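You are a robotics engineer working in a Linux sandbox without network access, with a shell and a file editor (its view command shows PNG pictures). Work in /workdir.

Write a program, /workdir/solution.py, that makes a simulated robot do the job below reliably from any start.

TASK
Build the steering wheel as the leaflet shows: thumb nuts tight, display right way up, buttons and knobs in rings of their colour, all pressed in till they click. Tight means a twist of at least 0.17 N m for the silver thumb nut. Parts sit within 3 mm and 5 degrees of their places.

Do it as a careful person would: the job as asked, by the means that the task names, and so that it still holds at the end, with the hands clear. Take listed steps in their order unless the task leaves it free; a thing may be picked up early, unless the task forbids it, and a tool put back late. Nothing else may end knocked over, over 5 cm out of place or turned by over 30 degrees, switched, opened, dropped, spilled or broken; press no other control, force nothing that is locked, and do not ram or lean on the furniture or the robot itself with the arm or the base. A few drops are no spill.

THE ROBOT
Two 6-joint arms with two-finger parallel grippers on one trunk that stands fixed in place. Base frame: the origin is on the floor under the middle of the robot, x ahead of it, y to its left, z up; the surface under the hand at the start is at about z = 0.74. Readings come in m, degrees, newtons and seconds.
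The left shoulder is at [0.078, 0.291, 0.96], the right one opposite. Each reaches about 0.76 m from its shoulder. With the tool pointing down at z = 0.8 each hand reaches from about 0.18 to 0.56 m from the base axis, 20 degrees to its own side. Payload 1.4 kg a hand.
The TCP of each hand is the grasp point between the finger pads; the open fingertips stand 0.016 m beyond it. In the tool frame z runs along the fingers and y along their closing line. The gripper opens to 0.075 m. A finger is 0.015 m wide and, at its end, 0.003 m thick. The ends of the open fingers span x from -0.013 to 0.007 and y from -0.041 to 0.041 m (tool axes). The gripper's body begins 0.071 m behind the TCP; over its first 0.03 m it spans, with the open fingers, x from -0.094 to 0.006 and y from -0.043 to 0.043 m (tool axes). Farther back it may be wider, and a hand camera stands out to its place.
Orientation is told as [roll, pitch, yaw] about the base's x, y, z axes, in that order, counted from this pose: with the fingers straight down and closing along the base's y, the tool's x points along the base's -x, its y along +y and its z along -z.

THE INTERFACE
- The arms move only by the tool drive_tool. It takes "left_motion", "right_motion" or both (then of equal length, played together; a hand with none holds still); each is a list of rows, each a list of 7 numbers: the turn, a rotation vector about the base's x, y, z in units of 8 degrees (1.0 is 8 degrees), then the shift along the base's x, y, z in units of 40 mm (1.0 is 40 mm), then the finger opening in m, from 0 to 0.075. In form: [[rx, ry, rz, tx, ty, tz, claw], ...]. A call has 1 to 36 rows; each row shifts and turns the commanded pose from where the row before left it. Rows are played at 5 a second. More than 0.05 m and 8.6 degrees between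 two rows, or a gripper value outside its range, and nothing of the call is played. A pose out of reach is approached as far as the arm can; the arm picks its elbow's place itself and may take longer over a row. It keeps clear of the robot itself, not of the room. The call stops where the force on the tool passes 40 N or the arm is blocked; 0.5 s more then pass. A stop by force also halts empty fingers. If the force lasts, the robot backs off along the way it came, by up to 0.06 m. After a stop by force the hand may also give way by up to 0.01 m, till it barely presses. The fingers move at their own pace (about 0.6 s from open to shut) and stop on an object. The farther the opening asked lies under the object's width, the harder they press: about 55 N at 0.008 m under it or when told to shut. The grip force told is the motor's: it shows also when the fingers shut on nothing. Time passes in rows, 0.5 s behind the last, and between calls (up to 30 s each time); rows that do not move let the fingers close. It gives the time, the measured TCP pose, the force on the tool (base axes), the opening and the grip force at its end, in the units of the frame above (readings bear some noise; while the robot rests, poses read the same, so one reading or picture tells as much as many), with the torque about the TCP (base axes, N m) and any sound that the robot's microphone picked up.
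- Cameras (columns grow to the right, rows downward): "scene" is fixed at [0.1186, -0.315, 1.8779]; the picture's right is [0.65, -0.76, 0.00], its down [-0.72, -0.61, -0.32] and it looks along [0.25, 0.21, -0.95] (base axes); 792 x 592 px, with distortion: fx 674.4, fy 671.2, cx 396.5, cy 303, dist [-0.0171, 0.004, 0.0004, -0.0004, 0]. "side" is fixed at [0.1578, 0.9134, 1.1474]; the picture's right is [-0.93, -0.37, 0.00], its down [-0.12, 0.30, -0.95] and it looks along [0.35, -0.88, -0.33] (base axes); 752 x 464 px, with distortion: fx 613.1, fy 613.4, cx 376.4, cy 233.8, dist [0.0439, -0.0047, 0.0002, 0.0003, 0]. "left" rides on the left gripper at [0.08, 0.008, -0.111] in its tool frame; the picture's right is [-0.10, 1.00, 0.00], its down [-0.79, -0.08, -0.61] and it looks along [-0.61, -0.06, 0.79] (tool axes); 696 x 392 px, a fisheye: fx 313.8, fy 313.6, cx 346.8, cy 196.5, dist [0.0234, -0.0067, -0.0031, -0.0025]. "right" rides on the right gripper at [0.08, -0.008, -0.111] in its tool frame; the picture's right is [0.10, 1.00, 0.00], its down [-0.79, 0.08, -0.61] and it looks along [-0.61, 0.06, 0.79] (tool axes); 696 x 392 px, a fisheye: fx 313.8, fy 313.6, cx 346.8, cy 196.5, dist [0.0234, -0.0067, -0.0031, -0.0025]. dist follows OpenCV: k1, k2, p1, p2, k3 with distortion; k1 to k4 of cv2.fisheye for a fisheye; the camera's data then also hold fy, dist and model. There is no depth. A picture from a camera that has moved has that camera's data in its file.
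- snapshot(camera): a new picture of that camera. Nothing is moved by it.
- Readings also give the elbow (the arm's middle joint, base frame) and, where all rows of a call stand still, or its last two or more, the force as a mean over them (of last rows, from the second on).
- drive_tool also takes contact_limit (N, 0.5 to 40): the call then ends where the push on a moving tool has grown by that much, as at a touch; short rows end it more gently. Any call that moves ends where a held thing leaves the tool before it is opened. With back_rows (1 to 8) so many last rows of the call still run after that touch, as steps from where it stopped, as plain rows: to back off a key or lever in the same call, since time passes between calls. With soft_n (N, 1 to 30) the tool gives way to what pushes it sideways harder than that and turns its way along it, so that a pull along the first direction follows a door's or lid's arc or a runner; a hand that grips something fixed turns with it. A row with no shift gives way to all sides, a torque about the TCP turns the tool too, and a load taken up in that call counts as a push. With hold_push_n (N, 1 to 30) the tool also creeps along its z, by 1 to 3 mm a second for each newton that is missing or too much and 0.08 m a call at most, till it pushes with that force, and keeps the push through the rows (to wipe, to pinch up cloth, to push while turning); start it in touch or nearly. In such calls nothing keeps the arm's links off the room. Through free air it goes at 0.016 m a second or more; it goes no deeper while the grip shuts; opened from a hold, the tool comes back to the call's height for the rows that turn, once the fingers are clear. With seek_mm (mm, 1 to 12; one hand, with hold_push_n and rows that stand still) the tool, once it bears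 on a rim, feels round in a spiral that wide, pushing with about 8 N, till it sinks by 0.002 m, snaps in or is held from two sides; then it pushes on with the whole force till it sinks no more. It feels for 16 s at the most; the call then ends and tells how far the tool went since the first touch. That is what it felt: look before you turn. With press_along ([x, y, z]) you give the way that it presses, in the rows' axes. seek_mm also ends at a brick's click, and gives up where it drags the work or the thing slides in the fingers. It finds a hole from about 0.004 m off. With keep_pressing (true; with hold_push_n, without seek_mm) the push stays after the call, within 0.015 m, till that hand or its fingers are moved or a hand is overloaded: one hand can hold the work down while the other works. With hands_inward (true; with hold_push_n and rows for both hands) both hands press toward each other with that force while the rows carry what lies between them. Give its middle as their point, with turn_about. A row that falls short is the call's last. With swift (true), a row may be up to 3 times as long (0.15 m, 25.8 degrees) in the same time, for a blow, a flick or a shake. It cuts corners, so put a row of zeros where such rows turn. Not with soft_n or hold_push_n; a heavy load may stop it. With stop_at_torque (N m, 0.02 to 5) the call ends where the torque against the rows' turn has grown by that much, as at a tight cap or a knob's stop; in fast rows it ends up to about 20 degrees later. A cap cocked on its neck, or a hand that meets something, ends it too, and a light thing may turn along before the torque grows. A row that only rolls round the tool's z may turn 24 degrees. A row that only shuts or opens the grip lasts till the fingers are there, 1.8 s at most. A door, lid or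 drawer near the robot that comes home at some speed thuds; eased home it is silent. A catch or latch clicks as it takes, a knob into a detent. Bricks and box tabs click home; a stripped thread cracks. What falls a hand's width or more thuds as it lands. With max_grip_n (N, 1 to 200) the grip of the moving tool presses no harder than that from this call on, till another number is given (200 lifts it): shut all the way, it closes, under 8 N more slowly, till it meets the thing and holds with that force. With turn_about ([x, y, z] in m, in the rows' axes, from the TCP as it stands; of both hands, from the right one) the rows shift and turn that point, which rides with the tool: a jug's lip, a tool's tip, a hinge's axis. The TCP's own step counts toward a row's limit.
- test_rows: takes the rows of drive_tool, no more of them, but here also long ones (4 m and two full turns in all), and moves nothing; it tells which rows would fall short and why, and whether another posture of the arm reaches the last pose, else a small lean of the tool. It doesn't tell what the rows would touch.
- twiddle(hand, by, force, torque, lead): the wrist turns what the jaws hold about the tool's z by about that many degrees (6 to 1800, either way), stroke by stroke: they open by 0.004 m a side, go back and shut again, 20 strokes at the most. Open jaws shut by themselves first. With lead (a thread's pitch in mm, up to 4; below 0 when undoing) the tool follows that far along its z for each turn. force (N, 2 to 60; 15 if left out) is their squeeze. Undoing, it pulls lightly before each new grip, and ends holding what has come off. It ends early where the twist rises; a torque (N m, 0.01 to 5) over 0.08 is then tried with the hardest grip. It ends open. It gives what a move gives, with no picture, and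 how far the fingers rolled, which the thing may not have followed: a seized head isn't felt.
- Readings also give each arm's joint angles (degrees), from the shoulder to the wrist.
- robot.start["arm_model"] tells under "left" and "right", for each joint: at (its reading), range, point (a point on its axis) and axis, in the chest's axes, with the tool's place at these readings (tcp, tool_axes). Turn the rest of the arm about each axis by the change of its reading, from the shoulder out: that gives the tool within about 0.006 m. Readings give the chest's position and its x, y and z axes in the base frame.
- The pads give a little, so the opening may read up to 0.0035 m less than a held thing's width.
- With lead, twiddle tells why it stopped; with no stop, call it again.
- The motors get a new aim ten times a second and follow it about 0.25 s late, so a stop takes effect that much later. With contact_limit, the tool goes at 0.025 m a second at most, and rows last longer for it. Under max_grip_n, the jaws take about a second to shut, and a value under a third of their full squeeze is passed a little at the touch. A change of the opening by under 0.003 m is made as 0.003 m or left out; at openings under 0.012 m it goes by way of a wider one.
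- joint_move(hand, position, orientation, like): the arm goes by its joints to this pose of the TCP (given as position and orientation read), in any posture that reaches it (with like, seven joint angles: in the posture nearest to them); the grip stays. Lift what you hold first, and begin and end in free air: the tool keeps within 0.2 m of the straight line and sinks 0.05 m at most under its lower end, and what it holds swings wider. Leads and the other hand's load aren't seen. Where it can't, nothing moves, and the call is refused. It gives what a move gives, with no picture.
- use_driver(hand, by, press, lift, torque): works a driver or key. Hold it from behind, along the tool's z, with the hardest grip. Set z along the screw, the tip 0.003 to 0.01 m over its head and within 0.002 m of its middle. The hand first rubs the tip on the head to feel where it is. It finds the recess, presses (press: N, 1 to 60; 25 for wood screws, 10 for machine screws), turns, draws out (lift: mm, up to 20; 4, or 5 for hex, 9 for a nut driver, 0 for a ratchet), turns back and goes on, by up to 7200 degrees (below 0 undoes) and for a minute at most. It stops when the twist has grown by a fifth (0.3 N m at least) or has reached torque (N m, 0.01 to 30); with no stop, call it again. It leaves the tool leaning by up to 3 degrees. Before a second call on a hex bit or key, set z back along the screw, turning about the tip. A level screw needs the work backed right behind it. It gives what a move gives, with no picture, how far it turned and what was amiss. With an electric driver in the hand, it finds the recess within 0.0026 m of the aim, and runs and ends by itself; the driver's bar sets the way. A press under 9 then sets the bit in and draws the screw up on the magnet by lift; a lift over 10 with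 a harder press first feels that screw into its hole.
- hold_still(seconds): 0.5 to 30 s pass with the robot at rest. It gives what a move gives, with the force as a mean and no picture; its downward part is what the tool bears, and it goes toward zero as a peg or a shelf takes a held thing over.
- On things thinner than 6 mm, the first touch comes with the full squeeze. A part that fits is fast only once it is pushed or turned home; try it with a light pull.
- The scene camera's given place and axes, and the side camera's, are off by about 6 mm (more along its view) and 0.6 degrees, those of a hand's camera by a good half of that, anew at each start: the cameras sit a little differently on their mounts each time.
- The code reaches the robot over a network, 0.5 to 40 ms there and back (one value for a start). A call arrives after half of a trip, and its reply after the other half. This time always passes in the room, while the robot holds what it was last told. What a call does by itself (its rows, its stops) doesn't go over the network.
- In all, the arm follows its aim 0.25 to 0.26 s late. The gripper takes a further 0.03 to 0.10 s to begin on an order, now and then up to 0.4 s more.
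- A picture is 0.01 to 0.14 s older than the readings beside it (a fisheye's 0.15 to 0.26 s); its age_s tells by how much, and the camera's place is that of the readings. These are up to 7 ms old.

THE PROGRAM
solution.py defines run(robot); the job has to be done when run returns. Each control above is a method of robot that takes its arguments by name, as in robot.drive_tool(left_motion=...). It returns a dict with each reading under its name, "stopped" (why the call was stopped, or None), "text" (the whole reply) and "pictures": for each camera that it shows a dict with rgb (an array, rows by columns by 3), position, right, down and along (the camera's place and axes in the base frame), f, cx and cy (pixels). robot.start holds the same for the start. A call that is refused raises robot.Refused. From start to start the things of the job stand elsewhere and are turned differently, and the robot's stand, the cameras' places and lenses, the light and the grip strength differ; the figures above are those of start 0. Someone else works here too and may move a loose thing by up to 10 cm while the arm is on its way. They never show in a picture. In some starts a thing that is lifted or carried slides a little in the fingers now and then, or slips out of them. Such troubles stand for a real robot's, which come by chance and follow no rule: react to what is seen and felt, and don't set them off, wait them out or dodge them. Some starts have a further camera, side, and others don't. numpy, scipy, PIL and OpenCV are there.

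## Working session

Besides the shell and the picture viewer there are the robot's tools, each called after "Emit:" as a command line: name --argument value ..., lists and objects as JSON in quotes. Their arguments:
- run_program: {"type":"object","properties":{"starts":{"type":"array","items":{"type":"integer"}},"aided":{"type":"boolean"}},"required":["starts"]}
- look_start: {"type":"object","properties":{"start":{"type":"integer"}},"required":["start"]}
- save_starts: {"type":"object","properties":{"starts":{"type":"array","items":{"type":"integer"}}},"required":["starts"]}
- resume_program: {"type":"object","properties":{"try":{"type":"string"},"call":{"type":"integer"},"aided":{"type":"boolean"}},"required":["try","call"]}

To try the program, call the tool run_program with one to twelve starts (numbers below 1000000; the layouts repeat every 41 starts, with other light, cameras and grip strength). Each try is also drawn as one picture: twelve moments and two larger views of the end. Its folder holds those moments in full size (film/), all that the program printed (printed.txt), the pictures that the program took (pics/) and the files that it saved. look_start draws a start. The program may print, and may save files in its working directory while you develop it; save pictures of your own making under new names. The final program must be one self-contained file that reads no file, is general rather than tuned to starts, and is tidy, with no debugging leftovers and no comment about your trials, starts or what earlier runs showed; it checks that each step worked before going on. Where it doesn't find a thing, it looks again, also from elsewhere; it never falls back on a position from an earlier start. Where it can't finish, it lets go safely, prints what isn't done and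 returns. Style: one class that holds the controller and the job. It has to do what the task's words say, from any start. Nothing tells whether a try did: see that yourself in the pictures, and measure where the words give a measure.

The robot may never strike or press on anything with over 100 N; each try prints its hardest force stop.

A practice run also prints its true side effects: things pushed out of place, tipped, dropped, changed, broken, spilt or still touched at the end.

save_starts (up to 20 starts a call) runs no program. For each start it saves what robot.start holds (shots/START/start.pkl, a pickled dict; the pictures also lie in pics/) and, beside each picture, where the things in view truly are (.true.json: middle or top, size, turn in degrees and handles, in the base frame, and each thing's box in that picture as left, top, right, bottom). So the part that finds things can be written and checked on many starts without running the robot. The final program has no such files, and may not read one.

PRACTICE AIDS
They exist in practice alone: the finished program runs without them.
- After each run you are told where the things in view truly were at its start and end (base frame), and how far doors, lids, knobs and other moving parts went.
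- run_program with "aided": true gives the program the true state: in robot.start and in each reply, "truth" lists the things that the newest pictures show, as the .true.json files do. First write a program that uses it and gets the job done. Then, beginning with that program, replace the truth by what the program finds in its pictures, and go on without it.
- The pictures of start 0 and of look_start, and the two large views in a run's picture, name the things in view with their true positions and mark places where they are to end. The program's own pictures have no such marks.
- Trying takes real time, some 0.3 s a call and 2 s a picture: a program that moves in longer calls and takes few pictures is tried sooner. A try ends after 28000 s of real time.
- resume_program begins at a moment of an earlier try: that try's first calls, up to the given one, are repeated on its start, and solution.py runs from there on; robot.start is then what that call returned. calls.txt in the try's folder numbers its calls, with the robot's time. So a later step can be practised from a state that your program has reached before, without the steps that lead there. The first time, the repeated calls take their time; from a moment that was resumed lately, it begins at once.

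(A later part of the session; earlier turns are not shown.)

Emit:
run_program --starts '[62,63,64,66,69,70,72,74,75,76,77,78]' --aided true

```text
start 62: the program ran to its end; ended at 1932 s after 974 calls; force stops 1, the hardest at 57 N; side effects: none; picture: runs/034_start62/film.png
truly, at the start (base frame, m): shift paddle bar middle [0.304, 0.243, 0.764], turned -88.0 degrees; wheel spacer middle [0.319, -0.193, 0.747], turned -160.0 degrees; steering wheel plate middle [0.46, 0.207, 0.764], turned -99.0 degrees; clamp plate middle [0.305, -0.356, 0.744], turned 167.0 degrees; silver thumb nut middle [0.32, 0.085, 0.746], turned -4.0 degrees; silver thumb nut middle [0.324, -0.057, 0.746], turned -83.0 degrees; silver thumb nut middle [0.3, -0.105, 0.746], turned -106.0 degrees; red push button middle [0.186, -0.101, 0.749], turned -46.0 degrees; yellow push button middle [0.19, 0.055, 0.749], turned 32.0 degrees; white push button middle [0.252, -0.27, 0.749], turned -97.0 degrees; green push button middle [0.188, 0.001, 0.749], turned 8.0 degrees; orange push button middle [0.201, -0.291, 0.749], turned -86.0 degrees; blue push button middle [0.31, 0.043, 0.749], turned 24.0 degrees; purple rotary knob middle [0.41, -0.344, 0.755], turned -92.0 degrees; gold rotary knob middle [0.434, -0.484, 0.751], turned 167.0 degrees; dash display middle [0.476, -0.376, 0.756], turned -92.0 degrees
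truly, at the end (base frame, m): shift paddle bar middle [0.437, -0.046, 0.782], turned -90.0 degrees; wheel spacer middle [0.429, -0.045, 0.791], turned -90.0 degrees; steering wheel plate middle [0.448, -0.046, 0.8], turned -90.0 degrees; clamp plate middle [0.43, -0.045, 0.806], turned -90.0 degrees; silver thumb nut middle [0.411, -0.045, 0.816], turned -50.0 degrees; silver thumb nut middle [0.324, -0.057, 0.746], turned -83.0 degrees; silver thumb nut middle [0.447, -0.072, 0.822], turned -116.0 degrees; red push button middle [0.515, -0.04, 0.749], turned -66.0 degrees; yellow push button middle [0.19, 0.055, 0.749], turned 32.0 degrees; white push button middle [0.252, -0.27, 0.749], turned -97.0 degrees; green push button middle [0.188, 0.001, 0.749], turned 8.0 degrees; orange push button middle [0.201, -0.291, 0.749], turned -86.0 degrees; blue push button middle [0.31, 0.043, 0.749], turned 24.0 degrees; purple rotary knob middle [0.401, 0.008, 0.805], turned -173.0 degrees; gold rotary knob middle [0.434, -0.484, 0.751], turned 167.0 degrees; dash display middle [0.499, -0.046, 0.806], turned -90.0 degrees
Trouble: the spacer slipped out of the fingers.
Trouble: the thumb nut 3 is not tight.
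Trouble: the thumb nut 1 slipped out of the fingers.
Trouble: the right grip slipped out of the fingers.
Trouble: the display slipped out of the fingers.
Trouble: the purple knob slipped out of the fingers.
Trouble: the purple knob does not show under the fingers.
Trouble: the arm was stopped on its way.
Trouble: the red button slipped out of the fingers.
Trouble: the red button is not where it was.
Trouble: the red button is not where it was.
Trouble: the red button is not where it was.
GIVE UP red button
Trouble: the left grip slipped out of the fingers.
Not done: thumb nut 2, white button, blue button, yellow button, orange button, green button, gold knob.

start 63: the program ran to its end; ended at 1948 s after 993 calls; force stops 0; side effects: none; picture: runs/034_start63/film.png
truly, at the start (base frame, m): shift paddle bar middle [0.273, 0.285, 0.764], turned -79.0 degrees; wheel spacer middle [0.283, -0.355, 0.747], turned 54.0 degrees; steering wheel plate middle [0.507, 0.36, 0.764], turned -101.0 degrees; clamp plate middle [0.276, -0.251, 0.744], turned -24.0 degrees; silver thumb nut middle [0.393, 0.157, 0.746], turned 155.0 degrees; silver thumb nut middle [0.359, 0.084, 0.746], turned 64.0 degrees; silver thumb nut middle [0.343, 0.021, 0.746], turned -167.0 degrees; red push button middle [0.359, -0.153, 0.749], turned 52.0 degrees; yellow push button middle [0.346, 0.148, 0.749], turned 179.0 degrees; white push button middle [0.234, -0.062, 0.749], turned 120.0 degrees; green push button middle [0.224, 0.127, 0.749], turned 143.0 degrees; orange push button middle [0.355, -0.096, 0.749], turned 80.0 degrees; blue push button middle [0.222, 0.031, 0.749], turned 19.0 degrees; purple rotary knob middle [0.509, -0.332, 0.755], turned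 -110.0 degrees; gold rotary knob middle [0.375, -0.447, 0.751], turned -122.0 degrees; dash display middle [0.562, -0.382, 0.756], turned -110.0 degrees
truly, at the end (base frame, m): shift paddle bar middle [0.487, 0.004, 0.782], turned -91.0 degrees; wheel spacer middle [0.479, 0.004, 0.791], turned -90.0 degrees; steering wheel plate middle [0.498, 0.004, 0.8], turned -90.0 degrees; clamp plate middle [0.48, 0.004, 0.806], turned -90.0 degrees; silver thumb nut middle [0.464, 0.096, 0.795], turned -179.0 degrees; silver thumb nut middle [0.461, 0.005, 0.816], turned 49.0 degrees; silver thumb nut middle [0.343, 0.021, 0.746], turned -167.0 degrees; red push button middle [0.359, -0.153, 0.749], turned 52.0 degrees; yellow push button middle [0.346, 0.148, 0.749], turned 179.0 degrees; white push button middle [0.234, -0.062, 0.749], turned 120.0 degrees; green push button middle [0.224, 0.127, 0.749], turned 143.0 degrees; orange push button middle [0.559, -0.06, 0.803], turned 147.0 degrees; blue push button middle [0.222, 0.031, 0.749], turned 19.0 degrees; purple rotary knob middle [0.451, 0.058, 0.805], turned -65.0 degrees; gold rotary knob middle [0.375, -0.447, 0.751], turned -122.0 degrees; dash display middle [0.549, 0.005, 0.806], turned -90.0 degrees
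Trouble: the paddle bar is held askew.
Trouble: the paddle bar is held askew.
Trouble: the thumb nut 2 slipped out of the fingers.
Trouble: the fingers did not shut on the thumb nut 2.
Trouble: the thumb nut 2 is not where it was.
Trouble: the thumb nut 2 is not where it was.
GIVE UP thumb nut 2
Trouble: the left grip slipped out of the fingers.
Trouble: the left grip does not show under the fingers.
Trouble: the left grip does not show under the fingers.
Trouble: the left grip is not where it was.
GIVE UP left grip
Trouble: the orange button slipped out of the fingers.
Trouble: the display slipped out of the fingers.
Trouble: the purple knob slipped out of the fingers.
Trouble: the right grip slipped out of the fingers.
Not done: thumb nut 1, white button, blue button, yellow button, red button, green button, gold knob.

start 64: the program ran to its end; ended at 1863 s after 962 calls; force stops 1, the hardest at 40 N; side effects: none; picture: runs/034_start64/film.png
truly, at the start (base frame, m): shift paddle bar middle [0.288, 0.355, 0.764], turned -73.0 degrees; wheel spacer middle [0.3, -0.146, 0.747], turned -29.0 degrees; steering wheel plate middle [0.496, 0.308, 0.764], turned -83.0 degrees; clamp plate middle [0.353, -0.282, 0.744], turned -87.0 degrees; silver thumb nut middle [0.373, 0.186, 0.746], turned 12.0 degrees; silver thumb nut middle [0.387, 0.088, 0.746], turned -106.0 degrees; silver thumb nut middle [0.387, -0.042, 0.746], turned -37.0 degrees; red push button middle [0.339, -0.021, 0.749], turned 10.0 degrees; yellow push button middle [0.231, 0.184, 0.749], turned 157.0 degrees; white push button middle [0.235, -0.053, 0.749], turned 104.0 degrees; green push button middle [0.24, 0.077, 0.749], turned 16.0 degrees; orange push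 button middle [0.223, -0.109, 0.749], turned 132.0 degrees; blue push button middle [0.339, 0.038, 0.749], turned -151.0 degrees; purple rotary knob middle [0.435, -0.297, 0.755], turned -91.0 degrees; gold rotary knob middle [0.434, -0.357, 0.755], turned -91.0 degrees; dash display middle [0.647, -0.29, 0.752], turned 79.0 degrees
truly, at the end (base frame, m): shift paddle bar middle [0.487, 0.054, 0.782], turned -90.0 degrees; wheel spacer middle [0.479, 0.055, 0.791], turned -90.0 degrees; steering wheel plate middle [0.498, 0.054, 0.8], turned -90.0 degrees; clamp plate middle [0.48, 0.055, 0.806], turned -90.0 degrees; silver thumb nut middle [0.373, 0.186, 0.746], turned 12.0 degrees; silver thumb nut middle [0.461, 0.055, 0.816], turned -175.0 degrees; silver thumb nut middle [0.497, 0.027, 0.816], turned 71.0 degrees; red push button middle [0.649, 0.118, 0.749], turned 164.0 degrees; yellow push button middle [0.231, 0.184, 0.749], turned 157.0 degrees; white push button middle [0.235, -0.053, 0.749], turned 104.0 degrees; green push button middle [0.24, 0.077, 0.749], turned 16.0 degrees; orange push button middle [0.223, -0.109, 0.749], turned 132.0 degrees; blue push button middle [0.339, 0.038, 0.749], turned -151.0 degrees; purple rotary knob middle [0.451, 0.108, 0.805], turned 146.0 degrees; gold rotary knob middle [0.434, -0.357, 0.755], turned -91.0 degrees; dash display middle [0.549, 0.055, 0.806], turned -90.0 degrees
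Trouble: the thumb nut 1 slipped out of the fingers.
Trouble: the fingers did not shut on the thumb nut 1.
Trouble: the thumb nut 1 is not where it was.
Trouble: the thumb nut 1 went on upside down.
GIVE UP thumb nut 1
Trouble: the display does not show under the fingers.
Trouble: the display slipped out of the fingers.
Trouble: the right grip slipped out of the fingers.
Trouble: the left grip slipped out of the fingers.
Trouble: the fingers met something beside the left grip.
Trouble: the left grip slipped out of the fingers.
Trouble: the left grip does not show under the fingers.
GIVE UP left grip
Trouble: the red button slipped out of the fingers.
Trouble: the fingers did not shut on the red button.
Trouble: the red button is not where it was.
Trouble: the fingers did not shut on the red button.
GIVE UP red button
Trouble: the purple knob slipped out of the fingers.
Not done: thumb nut 2, white button, blue button, yellow button, orange button, green button, gold knob.

start 66: the program ran to its end; ended at 2392 s after 1157 calls; force stops 0; side effects: wheel red on the floor; picture: runs/034_start66/film.png
truly, at the start (base frame, m): shift paddle bar middle [0.271, 0.363, 0.764], turned -79.0 degrees; wheel spacer middle [0.375, -0.19, 0.747], turned 13.0 degrees; steering wheel plate middle [0.524, 0.298, 0.764], turned -78.0 degrees; clamp plate middle [0.326, -0.347, 0.744], turned -70.0 degrees; silver thumb nut middle [0.367, 0.098, 0.746], turned -100.0 degrees; silver thumb nut middle [0.353, 0.015, 0.746], turned 114.0 degrees; silver thumb nut middle [0.379, -0.08, 0.746], turned -30.0 degrees; red push button middle [0.234, -0.043, 0.749], turned -125.0 degrees; yellow push button middle [0.23, 0.166, 0.749], turned -120.0 degrees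; white push button middle [0.288, -0.017, 0.758], turned -90.0 degrees; green push button middle [0.288, 0.127, 0.758], turned -90.0 degrees; orange push button middle [0.234, -0.196, 0.749], turned 118.0 degrees; blue push button middle [0.235, 0.069, 0.749], turned -65.0 degrees; purple rotary knob middle [0.46, -0.285, 0.755], turned -90.0 degrees; gold rotary knob middle [0.46, -0.345, 0.755], turned -90.0 degrees; dash display middle [0.608, -0.236, 0.752], turned -74.0 degrees
truly, at the end (base frame, m): shift paddle bar middle [0.487, 0.055, 0.782], turned -91.0 degrees; wheel spacer middle [0.479, 0.055, 0.791], turned -90.0 degrees; steering wheel plate middle [0.498, 0.055, 0.8], turned -90.0 degrees; clamp plate middle [0.479, 0.055, 0.806], turned -90.0 degrees; silver thumb nut middle [0.416, 0.077, 0.754], turned -102.0 degrees; silver thumb nut middle [0.534, 0.079, 0.808], turned -140.0 degrees; silver thumb nut middle [0.471, 0.023, 0.812], turned 163.0 degrees; red push button middle [0.805, -0.753, 0.009], turned -160.0 degrees; yellow push button middle [0.23, 0.166, 0.749], turned -120.0 degrees; white push button middle [0.426, -0.039, 0.757], turned -84.0 degrees; green push button middle [0.263, 0.137, 0.758], turned -95.0 degrees; orange push button middle [0.234, -0.196, 0.749], turned 118.0 degrees; blue push button middle [0.208, 0.071, 0.749], turned 158.0 degrees; purple rotary knob middle [0.46, -0.285, 0.755], turned -90.0 degrees; gold rotary knob middle [0.451, 0.001, 0.805], turned -68.0 degrees; dash display middle [0.599, -0.099, 0.762], turned -92.0 degrees
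Trouble: the spacer does not show under the fingers.
Trouble: the thumb nut 3 does not sit at its seat.
Trouble: the fingers did not shut on the thumb nut 3.
Trouble: the thumb nut 3 is not where it was.
Trouble: the thumb nut 3 is not where it was.
GIVE UP thumb nut 3
Trouble: the thumb nut 2 slipped out of the fingers.
Trouble: the right grip slipped out of the fingers.
Trouble: the right grip does not sit at its seat.
Trouble: the gold knob slipped out of the fingers.
Trouble: the white button slipped out of the fingers.
Trouble: the white button does not show under the fingers.
Trouble: no hand reaches the white button.
Trouble: the white button does not show under the fingers.
GIVE UP white button
Trouble: the display slipped out of the fingers.
Trouble: the display is not where it was.
Trouble: the display does not show under the fingers.
Trouble: the display does not show under the fingers.
GIVE UP display
Trouble: the left grip slipped out of the fingers.
Trouble: enough.
Not done: thumb nut 1, blue button, yellow button, orange button, red button, green button, purple knob, left grip.

start 69: the program ran to its end; ended at 2268 s after 1157 calls; force stops 3, the hardest at 44 N; side effects: none; picture: runs/034_start69/film.png
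truly, at the start (base frame, m): shift paddle bar middle [0.313, 0.174, 0.764], turned -79.0 degrees; wheel spacer middle [0.384, -0.364, 0.747], turned -92.0 degrees; steering wheel plate middle [0.549, 0.081, 0.764], turned -81.0 degrees; clamp plate middle [0.348, -0.543, 0.744], turned 83.0 degrees; silver thumb nut middle [0.383, -0.078, 0.746], turned -108.0 degrees; silver thumb nut middle [0.377, -0.129, 0.746], turned -92.0 degrees; silver thumb nut middle [0.388, -0.285, 0.746], turned -81.0 degrees; red push button middle [0.342, -0.175, 0.749], turned -146.0 degrees; yellow push button middle [0.322, 0.037, 0.749], turned -124.0 degrees; white push button middle [0.344, -0.232, 0.749], turned -165.0 degrees; green push button middle [0.362, -0.016, 0.749], turned -73.0 degrees; orange push button middle [0.298, -0.309, 0.749], turned -110.0 degrees; blue push button middle [0.246, -0.218, 0.749], turned 115.0 degrees; purple rotary knob middle [0.46, -0.485, 0.755], turned -90.0 degrees; gold rotary knob middle [0.46, -0.545, 0.755], turned -90.0 degrees; dash display middle [0.527, -0.515, 0.756], turned -90.0 degrees
truly, at the end (base frame, m): shift paddle bar middle [0.487, -0.145, 0.782], turned -90.0 degrees; wheel spacer middle [0.479, -0.145, 0.791], turned -90.0 degrees; steering wheel plate middle [0.498, -0.145, 0.8], turned -90.0 degrees; clamp plate middle [0.48, -0.145, 0.806], turned -90.0 degrees; silver thumb nut middle [0.497, -0.172, 0.822], turned 180.0 degrees; silver thumb nut middle [0.377, -0.129, 0.746], turned -92.0 degrees; silver thumb nut middle [0.461, -0.145, 0.816], turned -112.0 degrees; red push button middle [0.342, -0.175, 0.749], turned -146.0 degrees; yellow push button middle [0.322, 0.037, 0.749], turned -124.0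 degrees; white push button middle [0.344, -0.232, 0.749], turned -165.0 degrees; green push button middle [0.524, -0.237, 0.811], turned 171.0 degrees; orange push button middle [0.298, -0.309, 0.749], turned -110.0 degrees; blue push button middle [0.246, -0.218, 0.749], turned 115.0 degrees; purple rotary knob middle [0.461, -0.491, 0.755], turned -91.0 degrees; gold rotary knob middle [0.46, -0.551, 0.755], turned -91.0 degrees; dash display middle [0.549, -0.145, 0.806], turned -90.0 degrees
Trouble: the spacer slipped out of the fingers.
Trouble: the thumb nut 1 slipped out of the fingers.
Trouble: the left grip slipped out of the fingers.
Trouble: the left grip slipped out of the fingers.
Trouble: the right grip slipped out of the fingers.
Trouble: the right grip is not where it was.
Trouble: the right grip is not where it was.
Trouble: the right grip does not show under the fingers.
GIVE UP right grip
Trouble: the display slipped out of the fingers.
Trouble: the display slipped out of the fingers.
Trouble: the display does not show under the fingers.
Trouble: the green button slipped out of the fingers.
Trouble: the green button did not click.
Trouble: the green button did not click.
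Trouble: the green button does not sit at its seat.
Trouble: enough.
Not done: thumb nut 2, white button, blue button, yellow button, orange button, red button, green button, purple knob, gold knob.

start 70: the program ran to its end; ended at 1809 s after 994 calls; force stops 0; side effects: none; picture: runs/034_start70/film.png
truly, at the start (base frame, m): shift paddle bar middle [0.307, 0.244, 0.764], turned -114.0 degrees; wheel spacer middle [0.369, -0.323, 0.747], turned -96.0 degrees; steering wheel plate middle [0.532, 0.121, 0.764], turned -80.0 degrees; clamp plate middle [0.278, -0.38, 0.744], turned 2.0 degrees; silver thumb nut middle [0.364, -0.01, 0.746], turned 57.0 degrees; silver thumb nut middle [0.363, -0.071, 0.746], turned -73.0 degrees; silver thumb nut middle [0.352, -0.125, 0.746], turned -59.0 degrees; red push button middle [0.239, -0.121, 0.749], turned 63.0 degrees; yellow push button middle [0.26, 0.097, 0.749], turned -102.0 degrees; white push button middle [0.351, -0.177, 0.749], turned 30.0 degrees; green push button middle [0.343, 0.073, 0.749], turned 125.0 degrees; orange push button middle [0.366, -0.246, 0.749], turned -28.0 degrees; blue push button middle [0.288, -0.071, 0.758], turned -90.0 degrees; purple rotary knob middle [0.46, -0.435, 0.755], turned -90.0 degrees; gold rotary knob middle [0.593, -0.435, 0.751], turned 136.0 degrees; dash display middle [0.7, -0.416, 0.752], turned -123.0 degrees
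truly, at the end (base frame, m): shift paddle bar middle [0.487, -0.096, 0.782], turned -90.0 degrees; wheel spacer middle [0.479, -0.095, 0.791], turned -90.0 degrees; steering wheel plate middle [0.498, -0.095, 0.8], turned -90.0 degrees; clamp plate middle [0.479, -0.095, 0.806], turned -90.0 degrees; silver thumb nut middle [0.364, -0.01, 0.746], turned 57.0 degrees; silver thumb nut middle [0.461, -0.095, 0.816], turned -143.0 degrees; silver thumb nut middle [0.497, -0.122, 0.822], turned -141.0 degrees; red push button middle [0.239, -0.121, 0.749], turned 63.0 degrees; yellow push button middle [0.26, 0.097, 0.749], turned -102.0 degrees; white push button middle [0.523, -0.033, 0.803], turned -121.0 degrees; green push button middle [0.343, 0.073, 0.749], turned 125.0 degrees; orange push button middle [0.366, -0.246, 0.749], turned -28.0 degrees; blue push button middle [0.288, -0.071, 0.758], turned -90.0 degrees; purple rotary knob middle [0.626, -0.293, 0.751], turned -170.0 degrees; gold rotary knob middle [0.576, -0.391, 0.751], turned -100.0 degrees; dash display middle [0.549, -0.094, 0.806], turned -90.0 degrees
Trouble: the thumb nut 1 slipped out of the fingers.
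Trouble: the white button slipped out of the fingers.
Trouble: the purple knob slipped out of the fingers.
Trouble: the purple knob slipped out of the fingers.
Trouble: the fingers did not shut on the purple knob.
Trouble: the purple knob is held askew.
GIVE UP purple knob
Trouble: the display slipped out of the fingers.
Trouble: the left grip slipped out of the fingers.
Trouble: the right grip slipped out of the fingers.
Not done: thumb nut 2, blue button, yellow button, orange button, red button, green button, gold knob.

start 72: the program ran to its end; ended at 2093 s after 1099 calls; force stops 0; side effects: none; picture: runs/034_start72/film.png
truly, at the start (base frame, m): shift paddle bar middle [0.379, 0.313, 0.764], turned -79.0 degrees; wheel spacer middle [0.358, -0.183, 0.747], turned -120.0 degrees; steering wheel plate middle [0.547, 0.327, 0.764], turned -84.0 degrees; clamp plate middle [0.335, -0.326, 0.744], turned 30.0 degrees; silver thumb nut middle [0.413, 0.111, 0.746], turned -156.0 degrees; silver thumb nut middle [0.42, -0.05, 0.746], turned -77.0 degrees; silver thumb nut middle [0.425, 0.005, 0.746], turned -103.0 degrees; red push button middle [0.293, 0.038, 0.749], turned 144.0 degrees; yellow push button middle [0.277, 0.242, 0.749], turned 141.0 degrees; white push button middle [0.338, -0.017, 0.758], turned -90.0 degrees; green push button middle [0.286, 0.171, 0.749], turned -77.0 degrees; orange push button middle [0.293, -0.073, 0.749], turned -123.0 degrees; blue push button middle [0.263, 0.102, 0.749], turned -129.0 degrees; purple rotary knob middle [0.571, -0.336, 0.755], turned -72.0 degrees; gold rotary knob middle [0.471, -0.337, 0.751], turned -98.0 degrees; dash display middle [0.644, -0.343, 0.756], turned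 -72.0 degrees
truly, at the end (base frame, m): shift paddle bar middle [0.537, 0.054, 0.782], turned -90.0 degrees; wheel spacer middle [0.529, 0.055, 0.791], turned -90.0 degrees; steering wheel plate middle [0.548, 0.054, 0.8], turned -90.0 degrees; clamp plate middle [0.53, 0.054, 0.806], turned -90.0 degrees; silver thumb nut middle [0.413, 0.111, 0.746], turned -156.0 degrees; silver thumb nut middle [0.547, 0.082, 0.822], turned -88.0 degrees; silver thumb nut middle [0.511, 0.055, 0.816], turned -64.0 degrees; red push button middle [0.293, 0.038, 0.749], turned 144.0 degrees; yellow push button middle [0.277, 0.242, 0.749], turned 141.0 degrees; white push button middle [0.338, -0.017, 0.758], turned -90.0 degrees; green push button middle [0.599, -0.044, 0.803], turned 1.0 degrees; orange push button middle [0.293, -0.073, 0.749], turned -123.0 degrees; blue push button middle [0.263, 0.102, 0.749], turned -129.0 degrees; purple rotary knob middle [0.501, 0.108, 0.805], turned -49.0 degrees; gold rotary knob middle [0.471, -0.337, 0.751], turned -98.0 degrees; dash display middle [0.599, 0.054, 0.806], turned -90.0 degrees
Trouble: the thumb nut 2 slipped out of the fingers.
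Trouble: the fingers did not shut on the thumb nut 2.
Trouble: the left grip slipped out of the fingers.
Trouble: the left grip does not show under the fingers.
Trouble: the left grip is not where it was.
Trouble: the left grip does not show under the fingers.
GIVE UP left grip
Trouble: the green button slipped out of the fingers.
Trouble: the purple knob slipped out of the fingers.
Trouble: the display slipped out of the fingers.
Trouble: the right grip slipped out of the fingers.
Not done: thumb nut 1, white button, blue button, yellow button, orange button, red button, gold knob.

start 74: the program ran to its end; ended at 2223 s after 1162 calls; force stops 0; side effects: none; picture: runs/034_start74/film.png
truly, at the start (base frame, m): shift paddle bar middle [0.282, 0.23, 0.764], turned -111.0 degrees; wheel spacer middle [0.29, -0.381, 0.747], turned 36.0 degrees; steering wheel plate middle [0.515, 0.174, 0.764], turned -112.0 degrees; clamp plate middle [0.562, -0.611, 0.744], turned -96.0 degrees; silver thumb nut middle [0.356, -0.029, 0.746], turned -92.0 degrees; silver thumb nut middle [0.373, -0.073, 0.746], turned 92.0 degrees; silver thumb nut middle [0.374, -0.174, 0.746], turned -161.0 degrees; red push button middle [0.248, -0.107, 0.749], turned 153.0 degrees; yellow push button middle [0.363, 0.029, 0.749], turned -111.0 degrees; white push button middle [0.297, -0.292, 0.749], turned 15.0 degrees; green push button middle [0.302, 0.076, 0.749], turned 75.0 degrees; orange push button middle [0.327, -0.125, 0.749], turned -148.0 degrees; blue push button middle [0.237, 0.019, 0.749], turned -60.0 degrees; purple rotary knob middle [0.393, -0.398, 0.755], turned -99.0 degrees; gold rotary knob middle [0.383, -0.457, 0.755], turned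 -99.0 degrees; dash display middle [0.58, -0.481, 0.752], turned -62.0 degrees
truly, at the end (base frame, m): shift paddle bar middle [0.487, -0.095, 0.782], turned -90.0 degrees; wheel spacer middle [0.479, -0.096, 0.791], turned -90.0 degrees; steering wheel plate middle [0.498, -0.096, 0.8], turned -90.0 degrees; clamp plate middle [0.479, -0.095, 0.806], turned -90.0 degrees; silver thumb nut middle [0.461, -0.095, 0.816], turned -115.0 degrees; silver thumb nut middle [0.373, -0.073, 0.746], turned 92.0 degrees; silver thumb nut middle [0.265, -0.59, 0.751], turned -50.0 degrees; red push button middle [0.262, -0.414, 0.749], turned 30.0 degrees; yellow push button middle [0.363, 0.029, 0.749], turned -111.0 degrees; white push button middle [0.297, -0.292, 0.749], turned 15.0 degrees; green push button middle [0.302, 0.076, 0.749], turned 75.0 degrees; orange push button middle [0.327, -0.125, 0.749], turned -148.0 degrees; blue push button middle [0.237, 0.019, 0.749], turned -60.0 degrees; purple rotary knob middle [0.448, -0.061, 0.812], turned -178.0 degrees; gold rotary knob middle [0.383, -0.458, 0.755], turned -99.0 degrees; dash display middle [0.549, -0.096, 0.806], turned -90.0 degrees
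Trouble: the thumb nut 1 slipped out of the fingers.
Trouble: the thumb nut 1 went on upside down.
Trouble: the fingers met something beside the thumb nut 1.
Trouble: the thumb nut 1 is not where it was.
GIVE UP thumb nut 1
Trouble: the purple knob slipped out of the fingers.
Trouble: the purple knob does not sit at its seat.
Trouble: the purple knob is not where it was.
Trouble: the purple knob is not where it was.
GIVE UP purple knob
Trouble: the display slipped out of the fingers.
Trouble: the right grip slipped out of the fingers.
Trouble: the right grip is not where it was.
Trouble: the right grip does not show under the fingers.
Trouble: the right grip is not where it was.
GIVE UP right grip
Trouble: the left grip slipped out of the fingers.
Trouble: something is in the way under the left grip.
Trouble: the left grip does not go in.
Trouble: the red button slipped out of the fingers.
Trouble: enough.
Not done: thumb nut 2, white button, blue button, yellow button, orange button, red button, green button, gold knob.

start 75: the program ran to its end; ended at 2327 s after 1191 calls; force stops 0; side effects: none; picture: runs/034_start75/film.png
truly, at the start (base frame, m): shift paddle bar middle [0.325, 0.295, 0.764], turned -78.0 degrees; wheel spacer middle [0.394, -0.176, 0.747], turned -58.0 degrees; steering wheel plate middle [0.565, 0.306, 0.764], turned -81.0 degrees; clamp plate middle [0.388, -0.358, 0.744], turned -75.0 degrees; silver thumb nut middle [0.372, 0.048, 0.746], turned -98.0 degrees; silver thumb nut middle [0.36, -0.029, 0.746], turned 100.0 degrees; silver thumb nut middle [0.362, -0.091, 0.746], turned -147.0 degrees; red push button middle [0.213, -0.047, 0.749], turned -177.0 degrees; yellow push button middle [0.361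, 0.116, 0.749], turned -55.0 degrees; white push button middle [0.24, -0.089, 0.749], turned -95.0 degrees; green push button middle [0.235, 0.057, 0.749], turned 141.0 degrees; orange push button middle [0.309, -0.165, 0.749], turned 102.0 degrees; blue push button middle [0.24, 0.007, 0.749], turned -119.0 degrees; purple rotary knob middle [0.279, -0.397, 0.751], turned 176.0 degrees; gold rotary knob middle [0.562, -0.477, 0.751], turned 73.0 degrees; dash display middle [0.565, -0.298, 0.756], turned -113.0 degrees
truly, at the end (base frame, m): 
Trouble: the left grip does not show under the fingers.
Trouble: the clamp plate slipped out of the fingers.
Trouble: the thumb nut 2 slipped out of the fingers.
Trouble: the thumb nut 2 went on upside down.
Trouble: the fingers did not shut on the thumb nut 2.
Trouble: the thumb nut 2 does not show under the fingers.
GIVE UP thumb nut 2
Trouble: the left grip slipped out of the fingers.
Trouble: the left grip is not where it was.
Trouble: the left grip is not where it was.
GIVE UP left grip
Trouble: the display does not show under the fingers.
Trouble: the display slipped out of the fingers.
Trouble: the purple knob slipped out of the fingers.
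Trouble: the purple knob does not show under the fingers.
Trouble: the right grip slipped out of the fingers.
Trouble: the white button slipped out of the fingers.
Trouble: the white button is not where it was.
Trouble: the white button is not where it was.
Trouble: enough.
Not done: thumb nut 1, white button, blue button, yellow button, orange button, red button, green button, gold knob.

start 76: the program ran to its end; ended at 1945 s after 1003 calls; force stops 1, the hardest at 41 N; side effects: none; picture: runs/034_start76/film.png
truly, at the start (base frame, m): shift paddle bar middle [0.464, 0.352, 0.764], turned -111.0 degrees; wheel spacer middle [0.374, -0.354, 0.747], turned -80.0 degrees; steering wheel plate middle [0.65, 0.271, 0.764], turned -98.0 degrees; clamp plate middle [0.472, -0.367, 0.744], turned 103.0 degrees; silver thumb nut middle [0.46, 0.044, 0.746], turned 128.0 degrees; silver thumb nut middle [0.451, -0.037, 0.746], turned -136.0 degrees; silver thumb nut middle [0.442, -0.109, 0.746], turned 42.0 degrees; red push button middle [0.457, 0.12, 0.749], turned -104.0 degrees; yellow push button middle [0.327, 0.21, 0.749], turned -117.0 degrees; white push button middle [0.343, -0.053, 0.749], turned -93.0 degrees; green push button middle [0.335, -0.001, 0.749], turned 69.0 degrees; orange push button middle [0.344, -0.117, 0.749], turned 132.0 degrees; blue push button middle [0.388, 0.029, 0.758], turned -90.0 degrees; purple rotary knob middle [0.478, -0.276, 0.751], turned 176.0 degrees; gold rotary knob middle [0.477, -0.451, 0.751], turned -153.0 degrees; dash display middle [0.703, -0.364, 0.756], turned -63.0 degrees
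truly, at the end (base frame, m): shift paddle bar middle [0.588, 0.005, 0.782], turned -90.0 degrees; wheel spacer middle [0.579, 0.005, 0.791], turned -91.0 degrees; steering wheel plate middle [0.598, 0.004, 0.8], turned -90.0 degrees; clamp plate middle [0.579, 0.005, 0.806], turned -90.0 degrees; silver thumb nut middle [0.561, 0.005, 0.816], turned 121.0 degrees; silver thumb nut middle [0.597, 0.032, 0.822], turned -115.0 degrees; silver thumb nut middle [0.442, -0.109, 0.746], turned 42.0 degrees; red push button middle [0.457, 0.12, 0.749], turned -104.0 degrees; yellow push button middle [0.327, 0.21, 0.749], turned -117.0 degrees; white push button middle [0.343, -0.053, 0.749], turned -93.0 degrees; green push button middle [0.649, -0.094, 0.803], turned 71.0 degrees; orange push button middle [0.344, -0.117, 0.749], turned 132.0 degrees; blue push button middle [0.388, 0.029, 0.758], turned -90.0 degrees; purple rotary knob middle [0.478, -0.276, 0.751], turned 176.0 degrees; gold rotary knob middle [0.551, -0.05, 0.805], turned -101.0 degrees; dash display middle [0.649, 0.004, 0.806], turned -90.0 degrees
Trouble: the thumb nut 2 slipped out of the fingers.
Trouble: the right grip slipped out of the fingers.
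Trouble: the display slipped out of the fingers.
Trouble: the fingers met something beside the display.
Trouble: the green button slipped out of the fingers.
Trouble: the left grip slipped out of the fingers.
Trouble: the left grip slipped out of the fingers.
Trouble: the gold knob slipped out of the fingers.
Not done: thumb nut 1, white button, blue button, yellow button, orange button, red button, purple knob.

start 77: the program ran to its end; ended at 1884 s after 989 calls; force stops 0; side effects: none; picture: runs/034_start77/film.png
truly, at the start (base frame, m): shift paddle bar middle [0.297, 0.352, 0.764], turned -75.0 degrees; wheel spacer middle [0.377, -0.225, 0.747], turned -178.0 degrees; steering wheel plate middle [0.493, 0.296, 0.764], turned -97.0 degrees; clamp plate middle [0.643, -0.335, 0.744], turned 9.0 degrees; silver thumb nut middle [0.371, 0.082, 0.746], turned -111.0 degrees; silver thumb nut middle [0.389, 0.007, 0.747], turned -96.0 degrees; silver thumb nut middle [0.349, -0.161, 0.746], turned 95.0 degrees; red push button middle [0.339, 0.027, 0.749], turned -175.0 degrees; yellow push button middle [0.288, 0.125, 0.758], turned -90.0 degrees; white push button middle [0.241, -0.03, 0.749], turned 76.0 degrees; green push button middle [0.212, 0.062, 0.749], turned -74.0 degrees; orange push button middle [0.235, -0.073, 0.749], turned -82.0 degrees; blue push button middle [0.288, 0.029, 0.758], turned -90.0 degrees; purple rotary knob middle [0.46, -0.335, 0.755], turned -90.0 degrees; gold rotary knob middle [0.396, -0.4, 0.751], turned -129.0 degrees; dash display middle [0.527, -0.365, 0.756], turned -90.0 degrees
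truly, at the end (base frame, m): shift paddle bar middle [0.487, 0.004, 0.782], turned -89.0 degrees; wheel spacer middle [0.479, 0.005, 0.791], turned -90.0 degrees; steering wheel plate middle [0.498, 0.004, 0.8], turned -90.0 degrees; clamp plate middle [0.479, 0.005, 0.806], turned -90.0 degrees; silver thumb nut middle [0.497, -0.022, 0.822], turned -83.0 degrees; silver thumb nut middle [0.461, 0.005, 0.816], turned -116.0 degrees; silver thumb nut middle [0.349, -0.161, 0.746], turned 95.0 degrees; red push button middle [0.549, 0.102, 0.803], turned -32.0 degrees; yellow push button middle [0.288, 0.125, 0.758], turned -90.0 degrees; white push button middle [0.241, -0.03, 0.749], turned 76.0 degrees; green push button middle [0.212, 0.062, 0.749], turned -74.0 degrees; orange push button middle [0.235, -0.073, 0.749], turned -82.0 degrees; blue push button middle [0.288, 0.029, 0.758], turned -90.0 degrees; purple rotary knob middle [0.46, -0.335, 0.755], turned -90.0 degrees; gold rotary knob middle [0.451, -0.05, 0.805], turned 6.0 degrees; dash display middle [0.549, 0.004, 0.806], turned -91.0 degrees
Trouble: the thumb nut 1 slipped out of the fingers.
Trouble: the right grip slipped out of the fingers.
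Trouble: the display slipped out of the fingers.
Trouble: the gold knob slipped out of the fingers.
Trouble: the left grip slipped out of the fingers.
Trouble: the left grip does not show under the fingers.
Trouble: the left grip does not show under the fingers.
Trouble: the red button slipped out of the fingers.
Not done: thumb nut 2, white button, blue button, yellow button, orange button, green button, purple knob.

start 78: the program ran to its end; ended at 1907 s after 967 calls; force stops 0; side effects: none; picture: runs/034_start78/film.png
truly, at the start (base frame, m): shift paddle bar middle [0.248, 0.234, 0.764], turned -101.0 degrees; wheel spacer middle [0.52, -0.157, 0.747], turned -38.0 degrees; steering wheel plate middle [0.488, 0.258, 0.764], turned -111.0 degrees; clamp plate middle [0.243, -0.41, 0.744], turned -126.0 degrees; silver thumb nut middle [0.34, 0.054, 0.746], turned 158.0 degrees; silver thumb nut middle [0.333, -0.039, 0.746], turned 33.0 degrees; silver thumb nut middle [0.338, -0.128, 0.746], turned 151.0 degrees; red push button middle [0.311, -0.197, 0.749], turned -23.0 degrees; yellow push button middle [0.272, 0.039, 0.749], turned 86.0 degrees; white push button middle [0.29, -0.145, 0.749], turned -120.0 degrees; green push button middle [0.273, -0.016, 0.749], turned 10.0 degrees; orange push button middle [0.201, -0.328, 0.749], turned -16.0 degrees; blue push button middle [0.197, -0.078, 0.749], turned 158.0 degrees; purple rotary knob middle [0.407, -0.424, 0.755], turned -94.0 degrees; gold rotary knob middle [0.298, -0.495, 0.751], turned 131.0 degrees; dash display middle [0.472, -0.459, 0.756], turned -94.0 degrees
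truly, at the end (base frame, m): shift paddle bar middle [0.437, -0.095, 0.782], turned -90.0 degrees; wheel spacer middle [0.429, -0.096, 0.791], turned -90.0 degrees; steering wheel plate middle [0.448, -0.095, 0.8], turned -90.0 degrees; clamp plate middle [0.429, -0.095, 0.806], turned -91.0 degrees; silver thumb nut middle [0.411, -0.095, 0.816], turned 145.0 degrees; silver thumb nut middle [0.333, -0.039, 0.746], turned 33.0 degrees; silver thumb nut middle [0.399, -0.077, 0.757], turned 144.0 degrees; red push button middle [0.311, -0.197, 0.749], turned -23.0 degrees; yellow push button middle [0.274, 0.039, 0.749], turned 88.0 degrees; white push button middle [0.473, -0.033, 0.803], turned 84.0 degrees; green push button middle [0.273, -0.016, 0.749], turned 99.0 degrees; orange push button middle [0.201, -0.328, 0.749], turned -16.0 degrees; blue push button middle [0.348, 0.248, 0.749], turned 168.0 degrees; purple rotary knob middle [0.401, -0.041, 0.805], turned 113.0 degrees; gold rotary knob middle [0.298, -0.495, 0.751], turned 131.0 degrees; dash display middle [0.499, -0.095, 0.806], turned -90.0 degrees
Trouble: the thumb nut 2 slipped out of the fingers.
Trouble: the fingers did not shut on the thumb nut 2.
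Trouble: the thumb nut 2 is not where it was.
Trouble: the thumb nut 2 is not where it was.
GIVE UP thumb nut 2
Trouble: the purple knob slipped out of the fingers.
Trouble: the purple knob does not show under the fingers.
Trouble: the right grip slipped out of the fingers.
Trouble: the left grip slipped out of the fingers.
Trouble: the white button slipped out of the fingers.
Trouble: the display slipped out of the fingers.
Not done: thumb nut 1, blue button, yellow button, orange button, red button, green button, gold knob.
```

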